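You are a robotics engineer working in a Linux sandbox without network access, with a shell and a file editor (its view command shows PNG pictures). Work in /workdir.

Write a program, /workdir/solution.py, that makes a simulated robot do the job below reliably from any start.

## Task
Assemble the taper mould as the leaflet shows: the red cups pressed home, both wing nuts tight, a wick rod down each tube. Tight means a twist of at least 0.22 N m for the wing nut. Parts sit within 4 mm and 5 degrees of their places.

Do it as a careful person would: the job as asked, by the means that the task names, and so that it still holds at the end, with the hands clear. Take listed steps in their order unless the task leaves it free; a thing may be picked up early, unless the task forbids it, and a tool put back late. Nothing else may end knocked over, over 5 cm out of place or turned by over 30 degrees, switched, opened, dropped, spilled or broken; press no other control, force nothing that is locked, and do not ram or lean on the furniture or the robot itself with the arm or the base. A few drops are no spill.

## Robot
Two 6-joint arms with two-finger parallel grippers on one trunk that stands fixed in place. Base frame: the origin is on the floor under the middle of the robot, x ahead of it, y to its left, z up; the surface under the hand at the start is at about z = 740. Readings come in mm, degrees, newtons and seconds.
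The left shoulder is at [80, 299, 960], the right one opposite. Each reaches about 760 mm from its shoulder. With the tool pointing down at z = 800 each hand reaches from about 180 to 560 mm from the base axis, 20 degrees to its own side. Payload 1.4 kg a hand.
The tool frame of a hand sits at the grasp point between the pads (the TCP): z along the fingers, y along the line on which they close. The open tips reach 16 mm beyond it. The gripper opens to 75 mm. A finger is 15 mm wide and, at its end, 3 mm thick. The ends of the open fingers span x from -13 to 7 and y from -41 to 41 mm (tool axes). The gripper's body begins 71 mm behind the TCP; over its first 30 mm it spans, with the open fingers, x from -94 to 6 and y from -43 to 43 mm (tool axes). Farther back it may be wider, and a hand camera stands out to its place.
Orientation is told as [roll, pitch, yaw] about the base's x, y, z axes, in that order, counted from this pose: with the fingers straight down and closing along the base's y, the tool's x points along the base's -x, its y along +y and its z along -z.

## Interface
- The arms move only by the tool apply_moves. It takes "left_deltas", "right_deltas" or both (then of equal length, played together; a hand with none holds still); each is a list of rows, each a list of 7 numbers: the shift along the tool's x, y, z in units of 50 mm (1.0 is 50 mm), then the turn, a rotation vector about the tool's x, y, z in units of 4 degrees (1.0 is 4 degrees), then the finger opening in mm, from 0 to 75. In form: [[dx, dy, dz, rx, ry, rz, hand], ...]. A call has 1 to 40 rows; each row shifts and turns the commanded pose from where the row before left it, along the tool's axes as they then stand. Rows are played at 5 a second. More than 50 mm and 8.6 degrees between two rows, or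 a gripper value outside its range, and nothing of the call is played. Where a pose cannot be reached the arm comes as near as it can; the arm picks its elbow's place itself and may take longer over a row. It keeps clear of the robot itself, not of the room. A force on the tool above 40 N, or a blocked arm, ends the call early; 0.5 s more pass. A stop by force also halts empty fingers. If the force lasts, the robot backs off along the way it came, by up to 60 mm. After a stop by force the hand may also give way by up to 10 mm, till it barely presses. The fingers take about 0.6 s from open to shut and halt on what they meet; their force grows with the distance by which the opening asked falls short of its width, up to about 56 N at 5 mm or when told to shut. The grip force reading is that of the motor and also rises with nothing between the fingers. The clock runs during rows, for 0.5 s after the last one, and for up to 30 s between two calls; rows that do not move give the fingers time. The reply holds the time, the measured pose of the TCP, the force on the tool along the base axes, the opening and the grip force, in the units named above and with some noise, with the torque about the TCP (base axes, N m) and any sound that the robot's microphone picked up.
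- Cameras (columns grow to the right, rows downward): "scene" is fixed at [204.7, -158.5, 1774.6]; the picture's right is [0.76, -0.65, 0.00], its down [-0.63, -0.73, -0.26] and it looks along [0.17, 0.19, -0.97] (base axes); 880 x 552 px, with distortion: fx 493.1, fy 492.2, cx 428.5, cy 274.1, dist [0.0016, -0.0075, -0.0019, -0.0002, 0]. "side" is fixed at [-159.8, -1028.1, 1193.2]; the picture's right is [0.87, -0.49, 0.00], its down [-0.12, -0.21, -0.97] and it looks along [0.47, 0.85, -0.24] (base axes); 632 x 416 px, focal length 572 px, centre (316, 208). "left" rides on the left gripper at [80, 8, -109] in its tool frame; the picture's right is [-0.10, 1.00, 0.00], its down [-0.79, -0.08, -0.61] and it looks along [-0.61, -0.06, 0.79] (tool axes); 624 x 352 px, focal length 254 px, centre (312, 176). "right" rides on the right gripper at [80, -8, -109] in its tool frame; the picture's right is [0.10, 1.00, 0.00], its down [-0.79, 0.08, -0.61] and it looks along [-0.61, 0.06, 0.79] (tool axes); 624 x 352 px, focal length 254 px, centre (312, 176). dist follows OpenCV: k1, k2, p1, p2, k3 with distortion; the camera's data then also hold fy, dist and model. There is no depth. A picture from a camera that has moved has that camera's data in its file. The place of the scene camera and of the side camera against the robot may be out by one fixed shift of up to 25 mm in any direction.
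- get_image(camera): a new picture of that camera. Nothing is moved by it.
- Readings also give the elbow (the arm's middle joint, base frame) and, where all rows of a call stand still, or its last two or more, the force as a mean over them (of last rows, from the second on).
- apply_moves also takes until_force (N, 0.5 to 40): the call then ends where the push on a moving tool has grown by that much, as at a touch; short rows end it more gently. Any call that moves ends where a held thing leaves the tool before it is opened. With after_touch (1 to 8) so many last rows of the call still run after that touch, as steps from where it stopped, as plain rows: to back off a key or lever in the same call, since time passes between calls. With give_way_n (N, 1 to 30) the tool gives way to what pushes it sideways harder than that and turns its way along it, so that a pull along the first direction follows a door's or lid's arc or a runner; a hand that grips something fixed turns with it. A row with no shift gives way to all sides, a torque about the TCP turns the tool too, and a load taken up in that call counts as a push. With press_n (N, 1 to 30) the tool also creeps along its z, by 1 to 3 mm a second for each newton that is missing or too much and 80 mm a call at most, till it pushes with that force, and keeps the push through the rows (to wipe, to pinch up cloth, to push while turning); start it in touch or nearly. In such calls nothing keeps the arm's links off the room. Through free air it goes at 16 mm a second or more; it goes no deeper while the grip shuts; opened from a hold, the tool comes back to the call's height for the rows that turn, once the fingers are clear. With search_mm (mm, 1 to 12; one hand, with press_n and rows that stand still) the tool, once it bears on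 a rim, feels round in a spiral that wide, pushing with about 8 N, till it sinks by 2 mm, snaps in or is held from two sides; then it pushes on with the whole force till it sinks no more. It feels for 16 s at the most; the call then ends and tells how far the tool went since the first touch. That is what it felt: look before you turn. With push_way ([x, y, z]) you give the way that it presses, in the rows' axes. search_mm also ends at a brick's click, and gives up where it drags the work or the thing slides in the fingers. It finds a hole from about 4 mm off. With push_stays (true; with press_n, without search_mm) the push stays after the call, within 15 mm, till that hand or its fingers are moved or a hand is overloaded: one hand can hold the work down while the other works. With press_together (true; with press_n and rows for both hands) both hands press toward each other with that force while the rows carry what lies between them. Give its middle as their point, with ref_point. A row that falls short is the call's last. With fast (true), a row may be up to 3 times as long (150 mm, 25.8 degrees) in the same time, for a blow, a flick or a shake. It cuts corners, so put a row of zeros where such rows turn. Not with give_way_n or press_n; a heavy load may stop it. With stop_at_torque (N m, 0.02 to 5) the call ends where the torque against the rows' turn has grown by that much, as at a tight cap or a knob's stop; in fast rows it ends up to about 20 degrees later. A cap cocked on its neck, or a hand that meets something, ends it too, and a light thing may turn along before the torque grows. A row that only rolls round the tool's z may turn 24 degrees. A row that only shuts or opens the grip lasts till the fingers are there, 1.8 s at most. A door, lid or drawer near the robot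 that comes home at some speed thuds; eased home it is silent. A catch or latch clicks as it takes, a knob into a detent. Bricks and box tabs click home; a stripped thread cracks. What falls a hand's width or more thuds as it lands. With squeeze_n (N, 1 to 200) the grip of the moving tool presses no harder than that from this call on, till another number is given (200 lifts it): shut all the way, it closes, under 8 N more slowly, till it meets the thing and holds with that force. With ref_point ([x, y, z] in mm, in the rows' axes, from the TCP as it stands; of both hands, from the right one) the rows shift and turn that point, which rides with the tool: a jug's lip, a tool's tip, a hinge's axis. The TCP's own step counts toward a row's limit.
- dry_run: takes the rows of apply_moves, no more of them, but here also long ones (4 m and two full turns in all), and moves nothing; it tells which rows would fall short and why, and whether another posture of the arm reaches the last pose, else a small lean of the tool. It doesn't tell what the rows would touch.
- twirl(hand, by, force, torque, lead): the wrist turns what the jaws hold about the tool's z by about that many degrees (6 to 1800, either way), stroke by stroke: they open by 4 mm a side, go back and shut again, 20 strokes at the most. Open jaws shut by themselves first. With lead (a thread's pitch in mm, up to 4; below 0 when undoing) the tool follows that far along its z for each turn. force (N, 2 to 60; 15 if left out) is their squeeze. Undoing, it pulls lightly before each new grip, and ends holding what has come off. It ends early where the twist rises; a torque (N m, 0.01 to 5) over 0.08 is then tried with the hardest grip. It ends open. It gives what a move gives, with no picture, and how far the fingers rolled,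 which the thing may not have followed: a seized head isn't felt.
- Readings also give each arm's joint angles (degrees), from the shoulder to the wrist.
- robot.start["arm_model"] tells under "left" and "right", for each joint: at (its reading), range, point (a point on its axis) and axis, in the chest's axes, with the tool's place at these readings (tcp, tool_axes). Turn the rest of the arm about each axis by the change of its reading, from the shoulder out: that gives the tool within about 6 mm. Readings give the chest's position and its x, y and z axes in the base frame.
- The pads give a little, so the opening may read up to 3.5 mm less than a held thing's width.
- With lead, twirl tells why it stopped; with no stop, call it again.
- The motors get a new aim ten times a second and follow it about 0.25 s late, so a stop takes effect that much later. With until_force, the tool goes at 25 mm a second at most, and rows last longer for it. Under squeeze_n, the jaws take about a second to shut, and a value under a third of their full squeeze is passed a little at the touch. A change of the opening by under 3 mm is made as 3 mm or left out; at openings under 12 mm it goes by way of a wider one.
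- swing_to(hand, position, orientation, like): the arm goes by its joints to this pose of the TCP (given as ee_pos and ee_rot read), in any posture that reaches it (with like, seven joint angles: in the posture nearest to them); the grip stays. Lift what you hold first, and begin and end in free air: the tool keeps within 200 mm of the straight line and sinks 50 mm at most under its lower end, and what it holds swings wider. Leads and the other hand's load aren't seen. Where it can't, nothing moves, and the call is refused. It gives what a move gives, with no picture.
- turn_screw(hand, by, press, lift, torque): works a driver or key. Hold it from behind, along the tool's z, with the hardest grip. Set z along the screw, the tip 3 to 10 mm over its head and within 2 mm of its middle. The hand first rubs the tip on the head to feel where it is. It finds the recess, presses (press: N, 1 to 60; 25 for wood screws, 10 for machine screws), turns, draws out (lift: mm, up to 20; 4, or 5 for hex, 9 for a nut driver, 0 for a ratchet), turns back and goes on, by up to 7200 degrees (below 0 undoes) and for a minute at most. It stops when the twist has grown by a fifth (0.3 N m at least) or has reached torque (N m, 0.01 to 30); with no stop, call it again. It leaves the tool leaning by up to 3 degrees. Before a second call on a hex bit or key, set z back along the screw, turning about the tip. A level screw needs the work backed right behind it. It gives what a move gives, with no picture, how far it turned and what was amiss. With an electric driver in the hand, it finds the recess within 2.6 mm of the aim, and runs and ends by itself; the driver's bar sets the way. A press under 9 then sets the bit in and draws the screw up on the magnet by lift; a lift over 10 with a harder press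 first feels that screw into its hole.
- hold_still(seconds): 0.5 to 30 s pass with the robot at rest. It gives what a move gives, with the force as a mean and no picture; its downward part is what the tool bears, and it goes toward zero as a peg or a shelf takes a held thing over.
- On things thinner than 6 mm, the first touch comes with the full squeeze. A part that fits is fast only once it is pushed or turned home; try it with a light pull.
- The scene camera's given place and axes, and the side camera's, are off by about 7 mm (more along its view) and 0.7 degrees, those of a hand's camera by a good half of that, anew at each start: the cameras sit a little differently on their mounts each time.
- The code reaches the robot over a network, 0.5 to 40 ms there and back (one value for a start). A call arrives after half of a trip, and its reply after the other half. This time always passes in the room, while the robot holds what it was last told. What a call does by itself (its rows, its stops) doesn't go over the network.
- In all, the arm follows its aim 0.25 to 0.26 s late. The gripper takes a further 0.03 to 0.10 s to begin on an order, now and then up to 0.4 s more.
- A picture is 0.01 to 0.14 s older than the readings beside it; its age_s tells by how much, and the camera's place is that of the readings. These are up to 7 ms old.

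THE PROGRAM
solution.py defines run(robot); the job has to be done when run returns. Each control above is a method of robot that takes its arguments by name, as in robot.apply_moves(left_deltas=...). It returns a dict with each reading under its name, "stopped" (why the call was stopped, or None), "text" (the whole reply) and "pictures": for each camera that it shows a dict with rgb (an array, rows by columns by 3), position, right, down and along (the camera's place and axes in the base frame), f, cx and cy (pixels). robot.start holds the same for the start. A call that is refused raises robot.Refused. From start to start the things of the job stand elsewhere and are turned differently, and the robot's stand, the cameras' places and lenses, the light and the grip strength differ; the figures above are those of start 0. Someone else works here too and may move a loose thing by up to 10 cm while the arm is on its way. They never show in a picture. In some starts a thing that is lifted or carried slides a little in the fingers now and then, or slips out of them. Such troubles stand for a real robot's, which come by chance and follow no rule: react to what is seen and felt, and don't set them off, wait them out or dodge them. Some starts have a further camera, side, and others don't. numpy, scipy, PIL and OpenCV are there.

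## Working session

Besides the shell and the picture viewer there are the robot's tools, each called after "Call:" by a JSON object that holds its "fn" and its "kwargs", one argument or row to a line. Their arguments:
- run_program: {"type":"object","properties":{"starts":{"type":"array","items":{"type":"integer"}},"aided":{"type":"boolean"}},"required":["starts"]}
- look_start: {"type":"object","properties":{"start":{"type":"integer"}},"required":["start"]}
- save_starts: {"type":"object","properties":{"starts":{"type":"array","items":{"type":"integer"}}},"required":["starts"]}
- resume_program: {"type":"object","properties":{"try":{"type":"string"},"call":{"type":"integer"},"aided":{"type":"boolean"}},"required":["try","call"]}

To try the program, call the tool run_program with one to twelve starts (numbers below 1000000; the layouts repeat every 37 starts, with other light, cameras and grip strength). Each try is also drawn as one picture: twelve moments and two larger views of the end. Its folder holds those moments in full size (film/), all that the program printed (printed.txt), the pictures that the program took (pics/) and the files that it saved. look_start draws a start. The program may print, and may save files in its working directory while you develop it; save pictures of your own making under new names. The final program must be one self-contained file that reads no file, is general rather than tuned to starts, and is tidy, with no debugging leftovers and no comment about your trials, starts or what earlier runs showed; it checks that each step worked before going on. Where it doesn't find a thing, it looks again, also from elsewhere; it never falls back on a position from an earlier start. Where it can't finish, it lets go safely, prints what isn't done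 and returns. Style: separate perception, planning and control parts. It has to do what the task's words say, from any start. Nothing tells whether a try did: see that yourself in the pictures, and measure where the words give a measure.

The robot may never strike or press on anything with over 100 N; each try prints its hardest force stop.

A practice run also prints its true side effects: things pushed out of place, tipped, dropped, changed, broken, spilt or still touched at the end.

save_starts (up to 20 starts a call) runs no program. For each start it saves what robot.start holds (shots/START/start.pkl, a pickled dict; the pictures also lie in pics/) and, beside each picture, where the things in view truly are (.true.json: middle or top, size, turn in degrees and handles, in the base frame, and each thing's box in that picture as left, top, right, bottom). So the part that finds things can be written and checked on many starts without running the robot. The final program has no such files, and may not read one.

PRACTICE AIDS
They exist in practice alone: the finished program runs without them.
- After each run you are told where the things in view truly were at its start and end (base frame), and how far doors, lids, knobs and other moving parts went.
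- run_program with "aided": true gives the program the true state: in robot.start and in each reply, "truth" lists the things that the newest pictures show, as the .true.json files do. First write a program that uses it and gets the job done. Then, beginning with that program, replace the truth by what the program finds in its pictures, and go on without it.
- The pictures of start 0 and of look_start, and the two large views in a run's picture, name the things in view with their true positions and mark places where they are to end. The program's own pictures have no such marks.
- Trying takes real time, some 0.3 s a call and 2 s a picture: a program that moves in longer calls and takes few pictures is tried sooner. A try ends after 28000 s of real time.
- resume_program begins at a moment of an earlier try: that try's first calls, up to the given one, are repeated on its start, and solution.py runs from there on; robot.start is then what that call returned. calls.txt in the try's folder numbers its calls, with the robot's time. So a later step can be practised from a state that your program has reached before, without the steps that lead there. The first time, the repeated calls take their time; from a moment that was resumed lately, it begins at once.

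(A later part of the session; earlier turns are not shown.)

```bash
cd /workdir/dev; cat src/g_workspace.py src/m_arm.py src/o_nuts.py
```

```text
# ======================================================================================================
# Perception: what is known of the table
# ======================================================================================================


class Interrupted(Exception):
    """A step didn't go as planned."""


class Workspace:
    """The parts that lie about or sit in the mould, kept up to date from every picture."""

    def __init__(self, board, random):
        self.random, self.platform = random, carry(invert(board), PLATFORM)
        self.parts, self.held, self.leaflet, self.views, self.mat_colours = [], None, None, [], {}
        self.lost = {kind: MAT_TOP * EZ for kind in KINDS}  # where to begin a search that is due
        self.sought = None  # the kind that is being searched for

    def loose(self, kind):
        return [part for part in self.parts if part.kind is kind and part.place is None]

    def mounted(self, kind):
        return {part.place: part for part in self.parts if part.kind is kind and part.place is not None}

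    def slack(self):
        return [part for part in self.parts if part.slack]

    def free_places(self, kind):
        return [place for place in range(kind.count) if place not in self.mounted(kind)]

    def missing(self, kind):
        return sum(part.kind is kind and not part.doubtful for part in self.parts + [self.held] if part) < kind.count

    def lose(self, part):
        self.lost[part.kind] = part.middle
        if part in self.parts:
            self.parts.remove(part)

    def pieces(self, but=None):
        return [piece for part in self.parts if part is not but for piece in part.pieces]

    def pieces_in_mould(self):
        return [piece for part in self.parts if part.place is not None for piece in part.pieces]

    def screens(self, but=None):
        return np.r_[FIXED_SCREENS, bounds(self.pieces(but), -1)]

    def prepare(self, view, camera):
        """Readies a view for judging colours. Tells whether that worked."""
        colour = mat_colour(view)
        view.mat_colour = self.mat_colours[camera] = self.mat_colours.get(camera) if colour is None else colour
        if view.mat_colour is not None and self.leaflet is None:
            self.leaflet = find_leaflet(view)
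        view.hide((self.leaflet or []) + [self.platform], 4)
        return view.mat_colour is not None

    def disturb(self, part):
        """Forgets the pictures so far, as a part may have moved since."""
        self.views, part.views, part.sharp = [], [], False

    def take_in(self, view):
        """Drops the parts that a new view belies, and adds those that it shows besides."""
        self.views = self.views[-15:] + [view]
        for part in [part for part in self.parts if part.place is None]:
            share, quality = evidence(view, part, self.screens(part))
            if share > 0.5 and quality < 0.5 and outline_share(view, part, self.screens(part)) > 0.36:
                quality = 0.5
            closest = all(view.scale(part.middle) > 1.2 * other.scale(part.middle) for other in part.views)
            if share > 0.6 and quality < (0.5 if closest else 0.4 if view.scale(part.middle) > 1.1 else 0.15):
                self.lose(part)
            elif share > 0.5 and quality > 0.4:
                self._add_view(part, view)
        self._find_mounted(view)
        self._consider(Part(PLATE, resting_plate()), view)
        for frame in standing_rods(view):
            self._consider(Part(ROD, frame), view)
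        for kind in KINDS:
            if self._expects(kind):
                self._seek(kind, view)
        for frame in standing_tubes(view):
            self._consider(Part(TUBE, frame), view)

    def _expects(self, kind):
        """Whether a further part of a kind may lie about. One that seems to be known may yet prove a mistake."""
        held = self.held is not None and self.held.kind is kind
        return self.missing(kind) if kind is PLATE else len(self.mounted(kind)) + held < kind.count

    def _seek(self, kind, view):
        tried, area = [], SEARCH_AREA if kind is self.sought else WORK_AREA
        for _ in range(10):
            known = self.pieces() + POSTS + [BASE, BLOCK] * (kind in (TUBE, PLATE))
            fresh = [pixel for pixel in blobs(view, kind, known, area) if all(norm(pixel - old) > 3 for old in tried)]
            if not fresh:
                return
            tried.append(fresh[0])
            frame = search_pose(kind, [view], pos(view.camera), view.ray(fresh[0]), self.screens(), self.random)
            self._consider(Part(kind, frame), view)

    def _consider(self, part, view):
        if not self._expects(part.kind) or any(norm(other.middle - part.middle) < 20 for other in self.parts):
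            return
        share, quality = evidence(view, part, self.screens())
        if share > 0.35 and quality > 0.5:
            for other in self.views:
                share, quality = evidence(other, part, self.screens())
                if other is view or (share > 0.5 and quality > 0.4):
                    self._add_view(part, other)
            turn_top_up(part)
            self.parts.append(part)

    @staticmethod
    def _add_view(part, view):
        """Keeps the three views that tell most: close ones, and those from other sides."""
        left, part.views, part.sharp = part.views + [view], [], False
        while left and len(part.views) < 3:
            def worth(candidate):
                apart = [angle_between(pos(candidate.camera) - part.middle, pos(kept.camera) - part.middle)
                         for kept in part.views]
                return candidate.scale(part.middle) * (0.4 + min(apart + [0.6]))
            part.views.append(left.pop(int(np.argmax([worth(candidate) for candidate in left]))))

    def _shown_in_place(self, part, view):
        """How much of a mounted part a view should show, and how well its colour and its outline do show there.

        Takes note of how a nut or a rod is turned, and how high a nut stands.
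        """
        screens = self.screens(part)
        if part.kind in (NUT, ROD) and view.shows(part.middle):
            heights = np.linspace(THREAD_END, THREAD_START, 4) if part.kind is NUT else pos(part.frame)[2:]
            yaw, height = grid(np.arange(0, 180, 5) * DEG, heights)
            frames = pose(about(EZ, yaw), np.c_[0 * yaw, 0 * yaw + part.frame[1, 3], height])
            best = frames[np.argsort(-Patch(view, part.kind, part.middle, screens).scores(frames))[:8]]
            fit = fit_part(Part(part.kind, part.frame, [view]), best, spread((0.6, 0.6, 1.5), (1, 1, 5)), screens)
            height = np.clip(pos(fit.frame)[2], heights[0], heights[-1])
            part.frame = pose(about(EZ, yaw_of(fit.frame)), (0, part.frame[1, 3], height))
        return *evidence(view, part, screens), outline_share(view, part, screens)

    def confirm(self, part, view):
        """Checks in a view that a part sits in its place."""
        part.checked = False
        if view is not None:
            share, quality, outline = self._shown_in_place(part, view)
            if share > 0.3 and quality < 0.2 and outline < 0.3:
                self.lose(part)
                raise Interrupted(f"the {part.kind.name} isn't in its place")
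            part.checked = share > 0.3

    def _find_mounted(self, view):
        """Looks in their places for missing parts of the kind whose turn it is."""
        for kind in [kind for kind in ORDER if self.free_places(kind)][:1]:
            for place in self.free_places(kind):
                part = Part(kind, PLACES[kind][place], place=place, checked=True)
                if self.missing(kind) and view.shows(part.middle) and view.scale(part.middle) > 0.7:
                    if min(self._shown_in_place(part, view)) > 0.55:
                        self.parts.append(part)

    def sharpen(self, part):
        """Finds a loose part's pose as well as its views allow."""
        kind, screens, before = part.kind, self.screens(part), part.frame
        if part.sharp or not part.views or part not in self.parts:
            return
        if stands(part, ROD):
            starts, doubt = [pose(swing(axis_of(before), EZ) @ rot(before), pos(before))], spread(2, (0.2, 0.2, 10))
        else:
            starts = [before] if stands(part, TUBE) or kind is PLATE else self._likely_poses(part, screens)
            resting = kind is not NUT and unrest(kind, starts[0]) < 9 * DEG
            starts = [lowered(kind, levelled(kind, starts[0]))] if resting else starts
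            doubt = spread((3, 3, 0.3), (0.2, 0.2, 8)) if resting else spread((2, 2, 1.5), 8)
        if kind is TUBE and not stands(part, TUBE):
            starts = [fit_lying_tube(part, starts + [before], screens)]
        fit = fit_part(part, [aligned(kind, start, before) for start in starts], doubt, screens)
        part.frame, part.sharp, part.clarity = aligned(kind, fit.frame, before), True, fit.found / max(fit.sought, 30)
        if kind is CUP:
            turn_top_up(part)
        self.parts = [other for other in self.parts
                      if other is part or other not in self.loose(kind) or other.overlap(part) < 0.3]

    def clearest(self, kind):
        """The loose parts of a kind, their poses sharpened. Of too many, the least clear ones are left out."""
        for part in self.loose(kind):
            self.sharpen(part)
        return sorted(self.loose(kind), key=lambda part: -part.clarity)[:len(self.free_places(kind))]

    def _likely_poses(self, part, screens):
        """The pose that suits the colours best; for a nut, also the best one for each way that it can rest."""
        eye = pos(part.views[0].camera)
        return [search_pose(part.kind, part.views, eye, part.middle - eye, screens, self.random, rests)
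                for rests in [None] + [NUT.rests[:1], NUT.rests[1:2], NUT.rests[2:]] * (part.kind is NUT)]
# ======================================================================================================
# Control: one arm
# ======================================================================================================

JOINT_STIFFNESS = np.array([80, 80, 80, 10, 10, 10]) * 1e3
JOINT_DRAG = np.array([0.25, 0.7, 0.6, 0.45, 0.42, 0.44]) * DEG
MOST_BIAS, END_MARGIN, MOST_MISS = 1.2 * DEG, 1.0 * DEG, 12.0
ROWS_PER_CALL = 40
ROW_UNITS = np.repeat([50, 4 * DEG], 3)
ROW_GRAIN = np.repeat([0.1, 0.01 * DEG], 3)  # rows in whole steps of this are followed exactly
SHAKE = JOINT_DRAG * (1.6, 1, -1, 1, 1, 1)
PULSE = np.array([0.25, 0.5, 0.7, 0.85, 1, 1, 0.75, 0.5, 0.25, 0])


def check(stopped):
    if stopped:
        raise Interrupted(stopped)


def within_row_limits(start, commands):
    """The joint vectors, with further ones between those that lie too far apart for one row."""
    while True:
        starts = np.r_[start[None], commands[:-1]]
        steps = difference(forward(commands), forward(starts))
        counts = np.maximum(norm(steps[:, :3]) / 48, norm(steps[:, 3:]) / (8.4 * DEG)).astype(int) + 1
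        if counts.max() == 1:
            return commands
        commands = np.concatenate([np.linspace(a, b, count + 1)[1:] for a, b, count in zip(starts, commands, counts)])


class Arm:
    """Moves one arm by its joints, keeps track of what it was last told, and learns where it truly is."""

    def __init__(self, robot, side, board, random):
        self.robot, self.side, self.random, self.sounds = robot, side, random, ""
        self._read(robot.start)
        self.command, self.command_known = self.joints, False
        self.opening, self.bias = WIDE_OPEN, np.zeros(6)
        picture = robot.start["pictures"][side]
        seat = invert(shoulder_frame(side) @ forward(self.joints)) @ View(picture).camera
        self.model = ArmModel(invert(board) @ shoulder_frame(side), seat)

    def _read(self, reply):
        def reading(name):
            return np.array(reply[f"{self.side}_{name}"], float)

        joints = read_joints(self.side, reading("joint angles"))
        reported = invert(shoulder_frame(self.side)) @ read_pose(reading("ee_pos"), reading("ee_rot"))
        weights = 1 / np.r_[np.full(3, 0.12), np.full(3, 0.08 * DEG)]
        slopes, gap = jacobian(joints) * weights[:, None], difference(reported, forward(joints)) * weights
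        self.joints = joints + np.linalg.solve(slopes.T @ slopes + np.eye(6) / (0.07 * DEG) ** 2, slopes.T @ gap)
        self.force, self.moment = reading("wrist_force"), reading("moment")
        self.width, self.grip_force, self.reply = float(reading("gripper_width")), reading("finger_force"), reply
        self.sounds += " ".join(line for line in reply["text"].splitlines() if line.startswith("heard"))

    @property
    def play_sides(self):
        return np.tanh((self.command - self.joints) / (0.15 * DEG))

    @property
    def tool(self):
        return self.model.tool(self.joints, self.play_sides)

    def within_range(self, joints):
        """The nearest joint readings at which no joint, as read or as it truly stands, is at its end."""
        errors = self.model.joint_errors(joints, 0.0)
        return np.clip(joints, JOINT_LOW + END_MARGIN - errors.clip(max=0), JOINT_HIGH - END_MARGIN - errors.clip(0))

    def play(self, commands, opening=None, **options):
        """Plays one row for each commanded joint vector. Gives the reason if the robot stopped it early."""
        self.opening = self.opening if opening is None else float(np.clip(opening, 0, WIDE_OPEN))
        commands = within_row_limits(self.command, self.within_range(np.array(commands)))
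        for first in range(0, len(commands), ROWS_PER_CALL):
            rows, frame = [], forward(self.command)
            for goal in forward(commands[first:first + ROWS_PER_CALL]):
                step = (difference(invert(frame) @ goal, np.eye(4)) / ROW_GRAIN).round() * ROW_GRAIN
                frame = frame @ nudged(np.eye(4), step)
                rows.append([*(step / ROW_UNITS).tolist(), self.opening])
            try:
                self._read(self.robot.apply_moves(**{f"{self.side}_deltas": rows}, **options))
            except self.robot.Refused as refusal:
                return str(refusal)
            self.command = inverse(frame)[0]
            if self.reply["stopped"]:
                self.command, self.command_known = self.joints, False
                return self.reply["stopped"]
            if "out of reach" in self.reply["text"]:
                self.command, self.command_known = self.joints + self.bias, False
        return None

    def rest(self, rows=1, opening=None, **options):
        return self.play([self.command] * rows, opening, **options)

    def anchor(self):
        """Tells the robot the present pose outright, so that the rows start from a known one. In free air only."""
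        frame = shoulder_frame(self.side) @ forward(self.joints)
        joints = self.joints
        try:
            self._read(self.robot.swing_to(hand=self.side, position=pos(frame).tolist(),
                                           orientation=pose_angles(frame).tolist()))
        except self.robot.Refused:
            return
        self.command, self.command_known = joints, not self.reply["stopped"]

    def paced(self, path, speed):
        """Rows along a path of joint vectors, eased at both ends, at about this many mm for each row."""
        path = np.r_[self.command[None], path]
        frames = forward(path)
        steps = difference(frames[1:], frames[:-1])
        lengths = np.max([norm(steps[:, :3]), 290 * norm(steps[:, 3:]), 290 * abs(np.diff(path, axis=0)).max(1)], 0)
        run = np.r_[0, np.cumsum(lengths + 1e-6)]
        count = int(run[-1] / speed) + 2
        pace = np.minimum(1, np.minimum(np.arange(count) + 1, count - np.arange(count)) / 2.5)
        stations = np.cumsum(pace) / pace.sum() * run[-1]
        return np.stack([np.interp(stations, run, column) for column in path.T], 1)

    def follow(self, path, speed=30.0, opening=None, **options):
        """Moves along a path of joint readings, leading each joint by what its friction holds it back."""
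        path = np.r_[self.joints[None], path]
        lead, leads = self.command - self.joints - self.bias, []
        for step in np.diff(path, axis=0):
            lead = np.clip(lead + 3 * step, -JOINT_DRAG, JOINT_DRAG)
            leads.append(lead)
        return self.play(self.paced(path[1:] + self.bias + leads, speed), opening, **options)

    def shake(self, path, rocking=SHAKE):
        """Rocks the joints as they go along a path, less and less at its end, so that friction leaves them there."""
        swings = np.r_[np.full(len(path) - 1, 1.6), np.linspace(1.6, 0.6, 7), 0]
        path = np.r_[path, [path[-1]] * 7]
        return self.play(path + (swings * (-1.0) ** np.arange(len(swings))[::-1])[:, None] * rocking)

    def creep(self, tools, point=(0, 0, 0), weight=0.0):
        """Shakes along poses near the present one. The first joint, whose play is the worst, stays where it is.

        The others make up for it at a point that rides with the tool, and bear down on it with a weight (N).
        Gives the readings that they aimed at.
        """
        joints = self.model.solve(tools)[0]
        slopes = jacobian(self.joints, point) * np.repeat([1, 40], 3)[:, None]
        lack = joints[:, 0] - self.joints[0] - self.model.values[ArmModel.PLAY][0] * self.play_sides[0]
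        joints[:, 1:] += lack[:, None] * np.linalg.lstsq(slopes[:, 1:], slopes[:, 0], rcond=None)[0]
        commands = np.c_[np.full(len(joints), self.command[0]), (joints + self.bias)[:, 1:]]
        check(self.shake(commands + self.yielding(-weight * EZ, point), SHAKE * (np.arange(6) > 0)))
        return joints[-1]

    def miss(self, goal, point):
        return norm((carry(self.tool, point) - carry(goal, point)) * (1, 1, 0.5))

    def settle(self, goal, point=(0, 0, 0), tolerance=0.6, tries=4):
        """Brings a point that rides with the tool to its place at the goal pose."""
        for attempt in range(tries):
            aimed = self.model.solve(goal)[0]
            if attempt == 0 and abs(aimed[0] - self.joints[0]) > 0.25 * DEG:
                check(self.shake((aimed + self.bias)[None]))
            else:
                aimed = self.creep(goal[None], point)
            if self.miss(goal, point) > MOST_MISS:
                raise Interrupted("something is in the hand's way")
            self.bias[1:] += (aimed - self.joints)[1:] * (0.6 if attempt == 0 else 0.4)
            self.bias = np.clip(self.bias, -MOST_BIAS, MOST_BIAS)
            if self.miss(goal, point) < tolerance:
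                break

    def sink(self, goal, point=(0, 0, 0), step=2.5):
        """Creeps straight down to a pose."""
        height = max(pos(self.tool)[2] - pos(goal)[2], 0)
        heights = np.linspace(height, 0, int(height / step) + 2)[1:]
        self.creep(shifted(goal, heights[:, None] * EZ), point)

    def line(self, goal):
        """The joint readings along a straight way of the tool, as far as the arm can follow it."""
        step = difference(goal, self.tool)
        count = int(max(norm(step[:3]), 290 * norm(step[3:])) / 8) + 1
        path, stretch = self.model.solve(blend(self.tool, goal, np.arange(count + 1) / count))
        possible = (self.within_range(path) == path).all(1) & (stretch > 0)
        return path[1:max(np.argmin(np.r_[True, possible[1:], False]), 2)]

    def yielding(self, force, point):
        """How far the command has to lead the joints for a point that rides with the tool to exert this force."""
        return force @ rot(self.model.shoulder()) @ jacobian(self.joints, point)[:3] / JOINT_STIFFNESS

    def push(self, force, point, aslant=0.0):
        """Pushes down with a point of the tool for a moment; a little outward too, where that spares the wrist.

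        Gives the reason if the robot stopped the push.
        """
        shoulder = self.model.shoulder()
        lever = carry(self.tool, point) - carry(shoulder, chain(self.joints)[0][3])
        outward = unit((pos(self.tool) - pos(shoulder)) * (1, 1, 0))
        way = np.clip(lever @ outward / -lever[2], 0, aslant) * outward - EZ
        return self.play(self.command + PULSE[:, None] * self.yielding(force * way, point))

    def heard(self, sound):
        """Whether a sound came since it was last asked for."""
        came, self.sounds = sound in self.sounds, self.sounds.replace(sound, "")
        return came

    def picture(self):
        """A view of the hand's camera, with the hand itself hidden, placed by what is known of the arm."""
        picture = self.robot.get_image(camera=self.side)["pictures"][self.side]
        view = View(picture)
        if self.width > WIDE_OPEN - 1 and len(self.model.seat_sightings) < 6:
            fit = locate_seat(picture, self.model.nominal_seat)
            if fit.share > 0.6:
                self.model.learn_seat(fit.frame, fit.information)
        view.camera = self.model.seat()
        view.hide(finger_pieces(self.width), 5)
        view.hide(HAND_BODY, 16)
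        view.camera = self.model.camera(self.joints, self.play_sides)
        return view

    def locate(self, view):
        """Finds from the board where the camera of the latest view truly was. Tells whether that is known well."""
        doubt = self.model.camera_doubt(self.joints, self.play_sides)
        fit = locate_camera(view, doubt, self.random)
        view.fit = fit
        if fit.surprise > 60 or fit.found < 0.45 * fit.sought - 8:
            return False
        if fit.found < 50:
            return np.trace(doubt[:3, :3]) < 1.5 ** 2
        self.model.learn(self.joints, self.play_sides, fit.frame, fit.information)
        view.camera = fit.frame
        return True
# ======================================================================================================
# Control: tightening a wing nut
# ======================================================================================================

SEATING_TORQUE, FINAL_TORQUE = 0.15, 0.48  # N m; the final one is as read, with the wrist's own friction
MOST_STROKES = 22


class NutTurner:
    """Runs a nut down its stud in half turns, and tightens it."""

    def __init__(self, hand, nut, plan):
        self.hand, self.arm, self.nut, self.plan = hand, hand.arm, nut, plan

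    @property
    def roll(self):
        return self.plan.roll(self.arm.tool)

    def joints(self, rolls, lift):
        return self.arm.model.solve(self.plan.tools(pos(self.nut.frame) + lift * EZ, rolls))[0]

    def sweep(self, roll, lift, **options):
        rolls = np.linspace(self.roll, roll, int(abs(roll - self.roll) / (5 * DEG)) + 2)[1:]
        return self.arm.follow(self.joints(rolls, lift), 34, **options)

    def note_turn(self, angle):
        x, y, height = pos(self.nut.frame)
        height = max(height + THREAD_PITCH * angle / (2 * np.pi), THREAD_END)
        self.nut.frame = pose(about(EZ, angle) @ rot(self.nut.frame), (x, y, height))

    def wrench(self):
        """Turns on in small steps with the hardest grip. Tells whether the nut became tight."""
        self.hand.shut(200)
        for roll in np.arange(self.roll, -SWEEP - 12 * DEG, -4 * DEG)[1:]:
            check(self.arm.play([self.joints(roll, -1.0) + self.arm.bias] * 3))
            if self.arm.moment[2] > FINAL_TORQUE:
                return True
        return False

    def stroke(self, squeeze):
        """Grips the nut, turns it as far as the wrist goes and lets go. Tells whether it is tight."""
        arm = self.arm
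        if self.hand.shut(squeeze) < 10:
            arm.rest(opening=WING_ROOM)
            raise Interrupted("the fingers missed the nut on its stud")
        start, by_wings = self.roll, arm.width > 30
        seated = self.sweep(-SWEEP + 5 * DEG, -1.5, stop_at_torque=SEATING_TORQUE)
        tight = bool(seated) and not by_wings and self.wrench()
        self.note_turn(self.roll - start + (arm.width > 30) * np.pi / 2)
        check(arm.rest(opening=WING_ROOM))
        return tight

    def run(self):
        arm, nut, plan = self.arm, self.nut, self.plan
        self.hand.hover(plan.tools(pos(nut.frame), plan.first_roll(nut)), 25.0, WING_ROOM)
        self.hand.workspace.confirm(nut, self.hand.observe())
        if abs(plan.first_roll(nut) - self.roll) > 10 * DEG:
            check(self.sweep(plan.first_roll(nut), 25.0))
        tool = plan.tools(pos(nut.frame), plan.first_roll(nut))
        arm.settle(shifted(tool, 16 * EZ), FINGERTIPS, tolerance=1.0, tries=2)
        arm.sink(shifted(tool, -1 * EZ), FINGERTIPS, step=3.0)
        for count in range(MOST_STROKES):
            if self.stroke(12 if count < 2 else 25):
                break
            check(self.sweep(plan.first_roll(nut), 0.5))
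        else:
            raise Interrupted("the nut doesn't get tight")
        self.hand.rise(30)
        nut.frame[2, 3] = THREAD_END
        self.hand.workspace.confirm(nut, self.hand.observe())
        nut.fast = nut.frame[2, 3] < THREAD_END + 3
```

```bash
cd /workdir/dev; cat src/i_plans.py
```

```text
# ======================================================================================================
# Planning: grips and moves
# ======================================================================================================

ENTRY = {CUP: 15.0, TUBE: 18.0, PLATE: 31.0, NUT: 16.0, ROD: 103.0}  # from where a part is lowered into its place
FINGER_ROOM, RELEASE_ROOM = 8.0, 5.0  # between each open finger and the part
ROOMS = ((FINGER_ROOM, 0.0), (FINGER_ROOM / 2, LAST_RESORT))  # for taking a part, with their costs
REGRIP_COST = 8.0
# For turning, a nut is held by its hub, with the tool tipped so that the wrist stays over the stud.
HUB_GRIP = pose(about(EY, -15 * DEG) @ FINGERS_DOWN, 1.5 * EZ) @ pose(position=(-1, 0, -13.5))
SWEEP, WING_ROOM = 95 * DEG, 52.0


@dataclass
class Grips:
    """Ways to hold a part: the tool's poses in the part's frame, and how poor each is."""

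    tools: np.ndarray
    costs: np.ndarray

    def __getitem__(self, chosen):
        return Grips(self.tools[chosen], self.costs[chosen])


def make_grips(*families):
    """Each family: the turn about the part's z and x, the points taken and the pads' points, with costs."""
    tools, costs = [], []
    for spin, skew, points, pads in families:
        tilts = np.arange(-180, 180, 7.5) * DEG
        turned = about(EZ, spin * DEG) @ about(EX, skew * DEG) @ about(EY, tilts) @ FINGERS_DOWN
        for *point, point_cost in points:
            for x, z, pad_cost in pads:
                tools.append(pose(turned, point) @ pose(position=(-x, 0, -z)))
                costs += [point_cost + pad_cost + abs(skew) / 10] * len(turned)
    return Grips(np.concatenate(tools), np.array(costs))


TIP_PADS = [(-1, 10, 0), (-0.5, 12, 0.6), (-7, 7.5, 0.3), (-6, 10, 1.0), (2.5, 12.5, 1.2)]
EDGE_PADS = [(4.3, 14.2, 2.5), (1, 13.8, 2), (-3.8, 12.4, 2)]  # for a flag that lies flat
PLATE_POINTS = [(x, 0, 0, (x / 90) ** 2) for x in range(-120, 121, 30)]
GRIPS = {
    CUP: make_grips((0, 0, [(0, 0, 5, 0), (0, 0, 9, 0.3)], [(-1, 10, 0.2), (-3, 6, 0), (-1, 12.5, 1.5)])),
    TUBE: make_grips((0, 0, [(0, 0, 25, 0), (0, 0, 8, 0.5)], [(-1, 9, 0.6), (-3, 3, 0), (-1, 12, 1.8)])),
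    PLATE: make_grips(*[(0, skew, PLATE_POINTS, [(-1, 9, 0.6), (-4, 1, 0)]) for skew in (0, 14, -14, 22, -22)]),
    NUT: make_grips((0, 0, [(0, 0, 0.5, 0)], TIP_PADS[:2]), (90, 0, [(0, 0, 8.1, 1)], [(-2, 7, 0)])),
    ROD: make_grips((0, 0, [(0, 0, 3, 0)], [(-1, 9, 0)]), (90, 0, [(0, 0, 0, 1)], TIP_PADS[:3] + EDGE_PADS)),
}


def tool_attitudes(yaw, skew, tilt):
    """The tool's orientations for angles in degrees: its heading, then how it leans along its y and its x."""
    return about(EZ, yaw * DEG) @ about(EX, skew * DEG) @ about(EY, tilt * DEG) @ FINGERS_DOWN


def pinches(part, any_way):
    """Grips across a squat part or a rod's flag as it lies: along its x, or from any side."""
    yaw, skew, tilt = (grid(range(0, 360, 15), (0, -12, 12, -24, 24), range(-48, 49, 12)) if any_way
                       else grid((0, 180), [0], range(-48, 49, 4)))
    rotations = tool_attitudes(yaw + yaw_of(part.frame) / DEG + 90, skew, tilt)
    points, closing = carry(part.frame, part.kind.body), rotations[..., 1]
    spans = closing @ points.T
    ends = np.stack([np.exp((sign * spans - (sign * spans).max(1, keepdims=True)) / 0.7) for sign in (1, -1)], 1)
    contacts = ends @ points / ends.sum(-1, keepdims=True)
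    opposed = angle_between(contacts[:, 0] - contacts[:, 1], closing) < 28 * DEG
    contacts = np.where(opposed[:, None, None], contacts, points.mean(0) if part.kind is ROD else part.middle)
    lowest = np.take_along_axis(contacts, contacts[..., 2:].argmin(1)[:, None], 1)[:, 0]
    lowest += closing * ((spans.max(1) + spans.min(1)) / 2 - (lowest * closing).sum(1))[:, None]
    sideways = np.arange(-10, 11, 2.0)[:, None, None] * unit(np.cross(closing, EZ))
    tools = shifted(pose(rotations, lowest) @ pose(position=(2, 0, -7)), sideways)
    clearances = tip_clearance(tools, np.ptp(spans, axis=1) + 2 * FINGER_ROOM)
    tools = shifted(tools, np.maximum(1 - clearances, 0)[..., None] * EZ)
    edges = faces(FINGER_PAD[:, ::2])
    margins = -(carry(invert(tools), contacts)[..., ::2] @ edges[:, :2].T + edges[:, 2]).max(-1).max(-1)
    best = (np.minimum(margins, 4) - 0.01 * norm(sideways)).argmax(0), np.arange(len(yaw))
    costs = 3.0 * ~opposed + abs(np.sin(yaw * DEG)) + np.maximum(2.5 - margins[best], 0) ** 2 / 2
    off_wire = (abs(np.sin(yaw * DEG)) < 0.8) | (part.kind is not ROD)
    return Grips(invert(part.frame) @ tools[best], costs)[(margins[best] > -0.5) & off_wire]


def tip_clearance(tools, openings):
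    """How high the fingertips stay over the ground as they open this wide."""
    sides = (np.asarray(openings)[..., None] / 2 + 3) * np.array([-1, -0.5, 0.5, 1])
    points = (carry(tools, FINGER_PAD)[..., None, :, :] + sides[..., None, None] * tools[..., None, None, :3, 1])
    return (points[..., 2] - ground(points)).min((-1, -2))


def widths(kind, tools):
    """How wide a part is between the fingers, for poses of the tool in its frame."""
    return np.ptp(tools[..., :3, 1] @ kind.body.T, axis=-1)


def displaced(grip, meant, actual):
    """The grip that results from another tool pose than was meant; the fingers centre the part and square it."""
    return grip @ nudged(np.eye(4), difference(invert(meant) @ actual, np.eye(4)) * (1, 0, 1, 0, 1, 0))


@dataclass
class Taking:
    """A plan to take a part, with the cost of all that follows from it."""

    cost: float = np.inf
    side: str = None
    part: Part = None
    tool: np.ndarray = None
    grip: np.ndarray = None  # the tool's pose in the part's frame once the fingers have shut
    room: float = FINGER_ROOM

    @property
    def opening(self):
        return widths(self.part.kind, invert(self.part.frame) @ self.tool) + 2 * self.room


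@dataclass
class Putting:
    """A plan to put a held part into a place, or down somewhere; for good, or for a new grip."""

    cost: float = np.inf
    goal: np.ndarray = None
    place: int = None
    for_good: bool = False


@dataclass
class Turning:
    """A plan to turn a nut. The hand rolls round an axis that leans toward its shoulder as far as it has to."""

    cost: float = np.inf
    side: str = None
    azimuth: float = 0.0
    lean: float = 0.0

    @property
    def attitude(self):
        return about(EZ, self.azimuth) @ about(EY, -self.lean)

    def tools(self, centre, rolls):
        return pose(self.attitude @ about(EZ, rolls), centre) @ HUB_GRIP

    def roll(self, tool):
        return yaw_of(self.attitude.T @ rot(tool @ invert(HUB_GRIP)))

    def first_roll(self, nut):
        """The roll farthest back at which the wings lie between the fingers."""
        return SWEEP - (SWEEP + self.azimuth - yaw_of(nut.frame)) % np.pi


def spins(kind, free=False):
    """The turns about a part's z that make no difference."""
    return pose(about(EZ, np.arange(0, 360, 15 if kind.round or free else 180) * DEG))


def lift_height(part):
    """How far a part has to be lifted straight up before it can be carried off."""
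    if stands(part, ROD):
        return ENTRY[ROD] if abs(part.frame[1, 3]) < BASE[:, 1].max() else RACK[:, 2].max() - MAT_TOP + 7
    return 30.0


def cheapest(plans):
    return min(plans, key=lambda plan: plan.cost)


class Planner:
    """Chooses the arm, the grip and the way of each move."""

    def __init__(self, workspace, models):
        self.workspace, self.models = workspace, models
        self.used_rests = []  # those of the part that is being worked on; none is used twice

    def obstacles(self, but=None):
        """All but one part. Once the guide plate is on, it and the tubes are as firm as a floor."""
        parts = [part for part in self.workspace.parts if part is not but]
        firm = [part for part in parts if part.place is not None and part.kind in (PLATE, TUBE)
                and self.workspace.mounted(PLATE)]
        room = [self.workspace.platform + np.sign(PLATFORM - PLATFORM.mean(0)) * 12] + (self.workspace.leaflet or [])
        return Obstacles([piece for part in parts if part not in firm for piece in part.pieces] + FIXTURES + room,
                         FLOORS + [part.pieces[0] for part in firm])

    def rate(self, side, tools, openings, rise, obstacles, costs, keep=3, target=None):
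        """For a table of tool poses, the cheapest of each column that can be reached from straight above.

        The hand has to be clear of the obstacles whether open or shut, and of the target while it is open.
        Gives the costs and the rows.
        """
        model, shape = self.models[side], tools.shape[:2]
        costs = np.where(slant(tools) < 62 * DEG, costs + np.zeros(shape), np.inf)
        live = np.isfinite(costs)
        joints = np.zeros((3, *shape, 6))
        joints[:, live] = model.solve(shifted(tools[live], np.array([0, 0.4, 1])[:, None, None] * rise * EZ))[0]
        costs[live] += strain(model, joints[0, live]) + strain(model, joints[2, live]) / 2 + joints[0, live, 5] ** 2 / 5
        openings = openings + np.zeros(shape)
        checked = ~np.isfinite(costs) | (openings > WIDE_OPEN)
        costs[checked] = np.inf
        for _ in range(4):
            rank = np.argsort(np.argsort(np.where(checked, np.inf, costs), 0), 0)
            due = ~checked & (rank < keep) & (costs < np.where(checked, costs, np.inf).min(0) - 0.2)
            if due.any():
                wide = arm_balls(model, joints[:, due], openings[due])
                shut = arm_balls(model, joints[:2, due], np.maximum(openings[due] - 2.3 * FINGER_ROOM, 0))
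                gaps = obstacles.gaps(np.r_[wide, shut], at_work=True).min(0)
                costs[due] += crowding(gaps if target is None else np.minimum(gaps, target.gaps(wide).min(0)))
                checked |= due
        costs[~checked] = np.inf
        return costs.min(0), costs.argmin(0)

    def takings(self, side, part, grips, obstacles):
        """The cost of taking a part with each grip, and the tool's poses for it.

        Either end of a lying tube may become its top. The fingers may come askew to the flag of a standing rod;
        they turn it as they shut.
        """
        kind, frame = part.kind, part.frame
        if kind.round and part.tilt > 3 * DEG:
            frame = pose(about(EZ, np.arctan2(frame[1, 2], frame[0, 2])) @ about(EY, part.tilt), pos(frame))
        turns = spins(kind, free=stands(part, ROD)) if grips is GRIPS[kind] else (invert(frame) @ part.frame)[None]
        if kind is TUBE and not stands(part, TUBE):
            turns = np.r_[turns, turns @ pose(about(EX, np.pi))]
        tools = (frame @ turns)[:, None] @ grips.tools
        skew = np.arcsin(abs(tools[..., 2, 1]).clip(0, 1))
        costs = np.where(skew < 40 * DEG, (skew / (25 * DEG)) ** 2 + (slant(tools) / (45 * DEG)) ** 2, np.inf)
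        if stands(part, ROD):
            askew = abs(turns[:, 1, :1]) * np.where(abs(grips.tools[:, 1, 1]) > 0.5, 1, 10)
            costs += np.where(askew < 0.8, 2 * askew ** 2, np.inf)
        sizes, best = widths(kind, turns[:, None] @ grips.tools), (np.full(len(grips.costs), np.inf), 0)
        for room, penalty in ROOMS:
            if best[0].min() > LAST_RESORT:
                rated = self.rate(side, tools, sizes + 2 * room, lift_height(part), obstacles,
                                  costs + grips.costs + penalty, target=Obstacles(part.pieces, []))
                best = np.minimum(best[0], rated[0]), np.where(rated[0] < best[0], rated[1], best[1])
        return best[0], tools[best[1], np.arange(len(grips.costs))]

    def fittings(self, side, kind, place, grips, obstacles):
        """The cost of putting a part into its place with each grip, and the part's poses for it."""
        goals = PLACES[kind][place] @ spins(kind, free=kind is NUT)
        tools = goals[:, None] @ grips.tools
        costs = (slant(tools) / (25 * DEG if kind in (CUP, NUT) else 35 * DEG)) ** 2
        costs += (norm(pos(grips.tools)[:, :2]) / 28) ** 2 * (kind is PLATE)
        costs[slant(tools) > (33 if kind is NUT else 53) * DEG] = np.inf
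        openings = widths(kind, grips.tools) + 2 * RELEASE_ROOM
        costs, rows = self.rate(side, tools, openings, max(ENTRY[kind], 25), obstacles, costs)
        return costs, goals[rows]

    def spots(self, part):
        """Free places on the mat to put a part down at: some that both arms reach, and some handy for each."""
        x, y = grid(np.arange(-120, 141, 15.0), np.arange(-270, 281, 15.0))
        places = np.c_[x, y]
        boxes = bounds(self.workspace.pieces(part) + FIXTURES + [BASE] + RESTS)[..., :2]
        room = norm(np.maximum(boxes[:, 0] - places[:, None], places[:, None] - boxes[:, 1]).clip(0)).min(1)
        room = room - min(part.kind.radius, 25)
        costs = np.where(room > 8, 4 * np.maximum(1 - room / 45, 0) ** 2, np.inf)
        reaches = np.array([norm(places - pos(model.shoulder())[:2]) for model in self.models.values()])
        chosen = []
        for awkwardness in [reaches.max(0), abs(reaches[0] - 400), abs(reaches[1] - 400)] * 3:
            best = np.argmin(costs + awkwardness / 50)
            if np.isfinite(costs[best]):
                chosen.append(np.r_[places[best], MAT_TOP])
                costs[norm(places - places[best]) < 40] = np.inf
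        return chosen

    def has_room(self, part, frames):
        balls = np.pad(carry(frames, part.kind.wires), ((0, 0), (0, 0), (0, 1)))
        return Obstacles(self.workspace.pieces(part) + FIXTURES, []).gaps(balls) > 8

    def rests(self, part):
        """Groups of poses in which a part could wait for a new grip, the most useful first."""
        def free(frames):
            used = np.array(self.used_rests + [part.frame])[:, None]
            again = (norm(pos(frames) - pos(used)) < 20) & (angle_between(axis_of(frames), axis_of(used)) < 25 * DEG)
            return frames[self.has_room(part, frames) & ~again.any(0)]

        kind = part.kind
        if kind is ROD:
            yield [PLACES[ROD][place] for place in self.workspace.free_places(ROD)]
        if kind is PLATE:
            yield free(shifted(resting_plate(), np.array([(-23, y, 0) for y in (42, -42, 0)])))
        spots = self.spots(part)
        for rotation in [swing(up, EZ) for up in kind.rests[:2]] * bool(spots):
            yaws = np.arange(12) * 150 if rotation[2, 2] < 0.99 else [0] if kind.round else (0, 90, 45, 135)
            frames = np.array([pose(about(EZ, yaw * DEG) @ rotation, spot) for spot in spots for yaw in yaws])
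            frames = lowered(kind, shifted(frames, -rot(frames) @ kind.middle))
            yield free(frames[(ground(carry(frames, kind.wires)) == MAT_TOP).all(1)])

    def settings(self, side, kind, rest, grips, obstacles):
        """The cost of putting a part down with each grip so that it comes to a rest, and its poses for it.

        A squat part may be let go tipped; it rights itself. A rod may wait in a tube turned in any way.
        """
        turns = spins(kind, free=stands(Part(kind, rest), ROD))
        frames, tips = (rest @ turns)[:, None], np.array([0, 10, 19, 26, 32, 37])[:, None, None] * DEG
        if kind is not NUT and (kind is not CUP or axis_of(rest)[2] < 0.9):
            tips = tips[:1]
        tools = frames @ grips.tools
        rotations = turn(unit(np.cross(axis_of(tools), -EZ)) * np.minimum(tips, slant(tools))[..., None]) @ rot(frames)
        positions = carry(rest, kind.middle) - rotations @ kind.middle
        positions[..., 2] = carry(rest, kind.vertices)[:, 2].min() - (rotations[..., 2, :] @ kind.vertices.T).min(-1)
        goals = pose(rotations, positions).reshape(-1, len(grips.costs), 4, 4)
        tools = goals @ grips.tools
        costs = np.repeat((tips[:, 0] / (17 * DEG)) ** 2, len(turns), 0) + (slant(tools) / (45 * DEG)) ** 2
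        openings = widths(kind, grips.tools) + 2 * RELEASE_ROOM
        falls = np.maximum(1 - tip_clearance(tools, openings), 0)
        goals, tools = (shifted(frames, falls[..., None] * EZ) for frames in (goals, tools))
        costs = np.where((abs(tools[..., 2, 1]) < 0.6) & (falls < 8), costs + (falls / 2.5) ** 2, np.inf)
        costs, rows = self.rate(side, tools, openings, lift_height(Part(kind, rest)), obstacles, costs, keep=5)
        return costs, goals[rows, np.arange(len(rows))]

    def finishes(self, side, kind, grips, obstacles):
        """For each grip, the best way straight into a free place.

        Rods fill the tube farthest from the rack first. A tube that has drawn a cup out goes back to that socket.
        """
        parked = [place for place, part in self.workspace.mounted(kind).items() if kind is ROD and part.slack]
        free = sorted(self.workspace.free_places(kind) + parked * (self.workspace.held is None))
        urgent = [place for place, cup in self.workspace.mounted(CUP).items() if cup.slack and place in free]
        options = [(*self.fittings(side, kind, place, grips, obstacles), place)
                   for place in (free[-1:] if kind is ROD else urgent or free)]
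        return [cheapest(Putting(costs[i], goals[i], place, True) for costs, goals, place in options)
                for i in range(len(grips.costs))]

    def prospect(self, part, obstacles, finish_costs):
        """The cost of going on with a part that waits somewhere, by the better arm."""
        pinched = part.kind is NUT and part.tilt > 30 * DEG
        grips = pinches(part, False) if pinched else GRIPS[part.kind]
        awry = slant(grips.tools) / DEG
        righting = np.where(awry < (86 if pinched else 76), 4 + (np.maximum(awry - 55, 0) / 12) ** 2, 2 * REGRIP_COST)
        righting += LAST_RESORT * (part.kind is ROD)
        return min((self.takings(side, part, grips, obstacles)[0]
                    + np.minimum(np.inf if pinched else finish_costs[side], REGRIP_COST + righting)).min()
                   for side in self.models)

    def detours(self, side, part, grips, obstacles, finish_costs):
        """For each grip, the best way to put a part down so that either arm can go on from there."""
        kind, best = part.kind, [Putting()] * len(grips.costs)
        for rests in self.rests(part):
            found = 0
            for rest in rests:
                costs, goals = self.settings(side, kind, rest, grips, obstacles)
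                if np.isfinite(costs).any():
                    waiting = Part(kind, rest)
                    prospect = min(self.prospect(waiting, obstacles, finish_costs), 2 * LAST_RESORT)
                    place = next((i for i, frame in enumerate(PLACES[kind]) if frame is rest), None)
                    best = [cheapest([old, Putting(REGRIP_COST + cost + prospect, goal, place)])
                            for old, cost, goal in zip(best, costs, goals)]
                    found += prospect < REGRIP_COST + (4 if axis_of(rest)[2] > 0.9 else 8)
                    if found > 2:
                        return best
            if found:
                break
        return best

    def finish_costs(self, kind, obstacles):
        """For each side and grip, the cost of getting a held part into its place; a rod may wait in a tube first."""
        costs, waits = {}, [PLACES[ROD][place] for place in self.workspace.free_places(ROD) if kind is ROD]
        for side in self.models:
            direct = [putting.cost for putting in self.finishes(side, kind, GRIPS[kind], obstacles)]
            later = [REGRIP_COST + 2 + self.settings(side, kind, wait, GRIPS[kind], obstacles)[0] for wait in waits]
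            costs[side] = np.min([direct] + later, 0)
        return costs

    def plan_taking(self, parts, sides=SIDES):
        """The best way to take one of these parts of a kind: for its place if that can be, else for a detour."""
        kind, obstacles = parts[0].kind, {part: self.obstacles(but=part) for part in parts}
        finish_costs, best = self.finish_costs(kind, obstacles[parts[0]]), Taking()
        for any_way in (False, True)[:1 if kind in (TUBE, PLATE) or stands(parts[0], ROD) else 2]:
            options = []
            for part in parts:
                grips = pinches(part, any_way) if any_way or (kind is NUT and part.tilt > 30 * DEG) else GRIPS[kind]
                options += [(side, part, grips, *self.takings(side, part, grips, obstacles[part]))
                            for side in sides if len(grips.costs)]
            for side, part, grips, costs, tools in options:
                if grips is GRIPS[kind]:
                    totals = costs + finish_costs[side]
                    i = totals.argmin()
                    best = cheapest([best, Taking(totals[i], side, part, tools[i], grips.tools[i])])
            for side, part, grips, costs, tools in sorted(options, key=lambda option: option[3].min()):
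                if best.cost > REGRIP_COST + costs.min() + 4:
                    chosen = np.argsort(costs)[:min(70, np.isfinite(costs).sum())]
                    detours = self.detours(side, part, grips[chosen], obstacles[part], finish_costs)
                    best = cheapest([best] + [Taking(costs[i] + detour.cost, side, part, tools[i], grips.tools[i])
                                              for i, detour in zip(chosen, detours)])
            if best.cost < LAST_RESORT:
                break
        return best

    def revised(self, plan):
        """A plan to take a part, made to fit what the latest picture shows of it."""
        part, before = plan.part, plan.part.frame
        if part not in self.workspace.parts:
            raise Interrupted("the part isn't where it was")
        self.workspace.sharpen(part)
        change, ideal = difference(part.frame, before), part.frame @ invert(before) @ plan.tool
        tools = np.stack([ideal, pose(rot(plan.tool), pos(ideal))])[int(stands(part, ROD)):]
        rooms, penalties = np.array(ROOMS).T[..., None]
        costs, rows = self.rate(plan.side, np.stack([tools, tools]), plan.opening + 2 * (rooms - plan.room),
                                lift_height(part), self.obstacles(but=part), penalties)
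        slight = norm(change[:3]) < 2.5 and norm(change[3:]) < 8 * DEG
        worse = costs.min() > LAST_RESORT * (1 + plan.cost // LAST_RESORT)
        if norm(change[:3]) > 15 or norm(change[3:]) > 15 * DEG or (worse and not slight):
            raise Interrupted("the part lies otherwise than it seemed")
        chosen = 0 if costs[0] < costs[-1] + 0.5 else -1
        plan.tool, plan.room = tools[chosen], rooms[rows[chosen], 0]
        plan.grip = displaced(plan.grip, ideal, plan.tool)
        return plan

    def plan_turning(self, nut):
        obstacles, centre, plans = self.obstacles(but=nut), pos(PLACES[NUT][nut.place]) - 3 * EZ, []
        for side, model in self.models.items():
            x, y, _ = centre - pos(model.shoulder())
            for lean in np.arange(0, 17, 2) * DEG:
                plan = Turning(0.0, side, np.arctan2(y, x), lean)
                tools = plan.tools(centre, np.linspace(-SWEEP, SWEEP, 13))
                plan.cost = self.rate(side, tools[None], WING_ROOM, 15, obstacles, (lean / (8 * DEG)) ** 2)[0].max()
                plans.append(plan)
        return cheapest(plans)

    def viewpoint(self, point, poorness, screens, distances):
        """The side and the joints for a close look at a point; poorness rates the directions to the camera."""
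        *angles, distance = grid(range(0, 360, 15), (-25, 0, 25), range(-45, 46, 15), distances)
        rotations, obstacles, best = tool_attitudes(*angles), self.obstacles(), (2 * LAST_RESORT, None, None)
        for side in SIDES:
            seat = self.models[side].seat()
            tools = pose(rotations, point) @ pose(position=-carry(seat, distance[:, None] * (0, -0.1, 1)))
            eyes = pos(tools @ seat)
            costs = poorness(unit(eyes - point)) + 20 * screened(point, eyes, screens) + distance / 50
            costs += np.where(pos(tools)[:, 2] > point[2] + 30, (slant(tools) / (45 * DEG)) ** 2, np.inf)
            cost, row = self.rate(side, tools[:, None], WIDE_OPEN, 10, obstacles, costs[:, None], keep=20)
            best = min(best, (cost[0], side, self.models[side].solve(tools[row[0]])[0]), key=lambda entry: entry[0])
        return best[1:]

    def plan_pressing(self, part):
        """The most upright way to grip a part that sits in its place."""
        plans, grips = [], GRIPS[part.kind]
        for side in self.models:
            costs, tools = self.takings(side, part, grips, self.obstacles(but=part))
            costs += (slant(tools) / (15 * DEG)) ** 2
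            plans.append(Taking(costs.min(), side, part, tools[costs.argmin()], grips.tools[costs.argmin()]))
        return cheapest(plans)

    def plan_putting(self, side, part, grip, handicap=0.0):
        """The best way on with a part that is held with this pose of the tool in its frame.

        The handicap counts against putting it straight into its place.
        """
        grips, obstacles = Grips(grip[None], np.zeros(1)), self.obstacles(but=part)
        plans = self.finishes(side, part.kind, grips, obstacles)
        plans[0].cost += handicap
        if plans[0].cost > REGRIP_COST + 4:
            plans += self.detours(side, part, grips, obstacles, self.finish_costs(part.kind, obstacles))
        return cheapest(plans)

    def plan_riddance(self, side, part, grip):
        """The last resort for a held part: to be let go over a free spot, so that it falls and topples least."""
        kind, spots = part.kind, np.array(self.spots(part))
        rotations = tool_attitudes(*grid(range(0, 360, 15), (-25, 0, 25), range(-45, 46, 15)))[:, None] @ rot(grip).T
        goals = lowered(kind, pose(rotations, spots - rotations @ kind.middle).reshape(-1, 4, 4))
        opening = widths(kind, grip) + 2 * RELEASE_ROOM
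        goals = shifted(goals, np.maximum(3 - tip_clearance(goals @ grip, opening), 0)[:, None] * EZ)
        costs = ((carry(goals, kind.middle)[:, 2] - MAT_TOP) / 4 + unrest(kind, goals) / (30 * DEG)
                 + (slant(goals @ grip) / (45 * DEG)) ** 2 + LAST_RESORT * ~self.has_room(part, goals))
        cost, row = self.rate(side, (goals @ grip)[:, None], opening, 30, self.obstacles(but=part), costs[:, None], 60)
        return Putting(cost[0], goals[row[0] if np.isfinite(cost[0]) else costs.argmin()])
```

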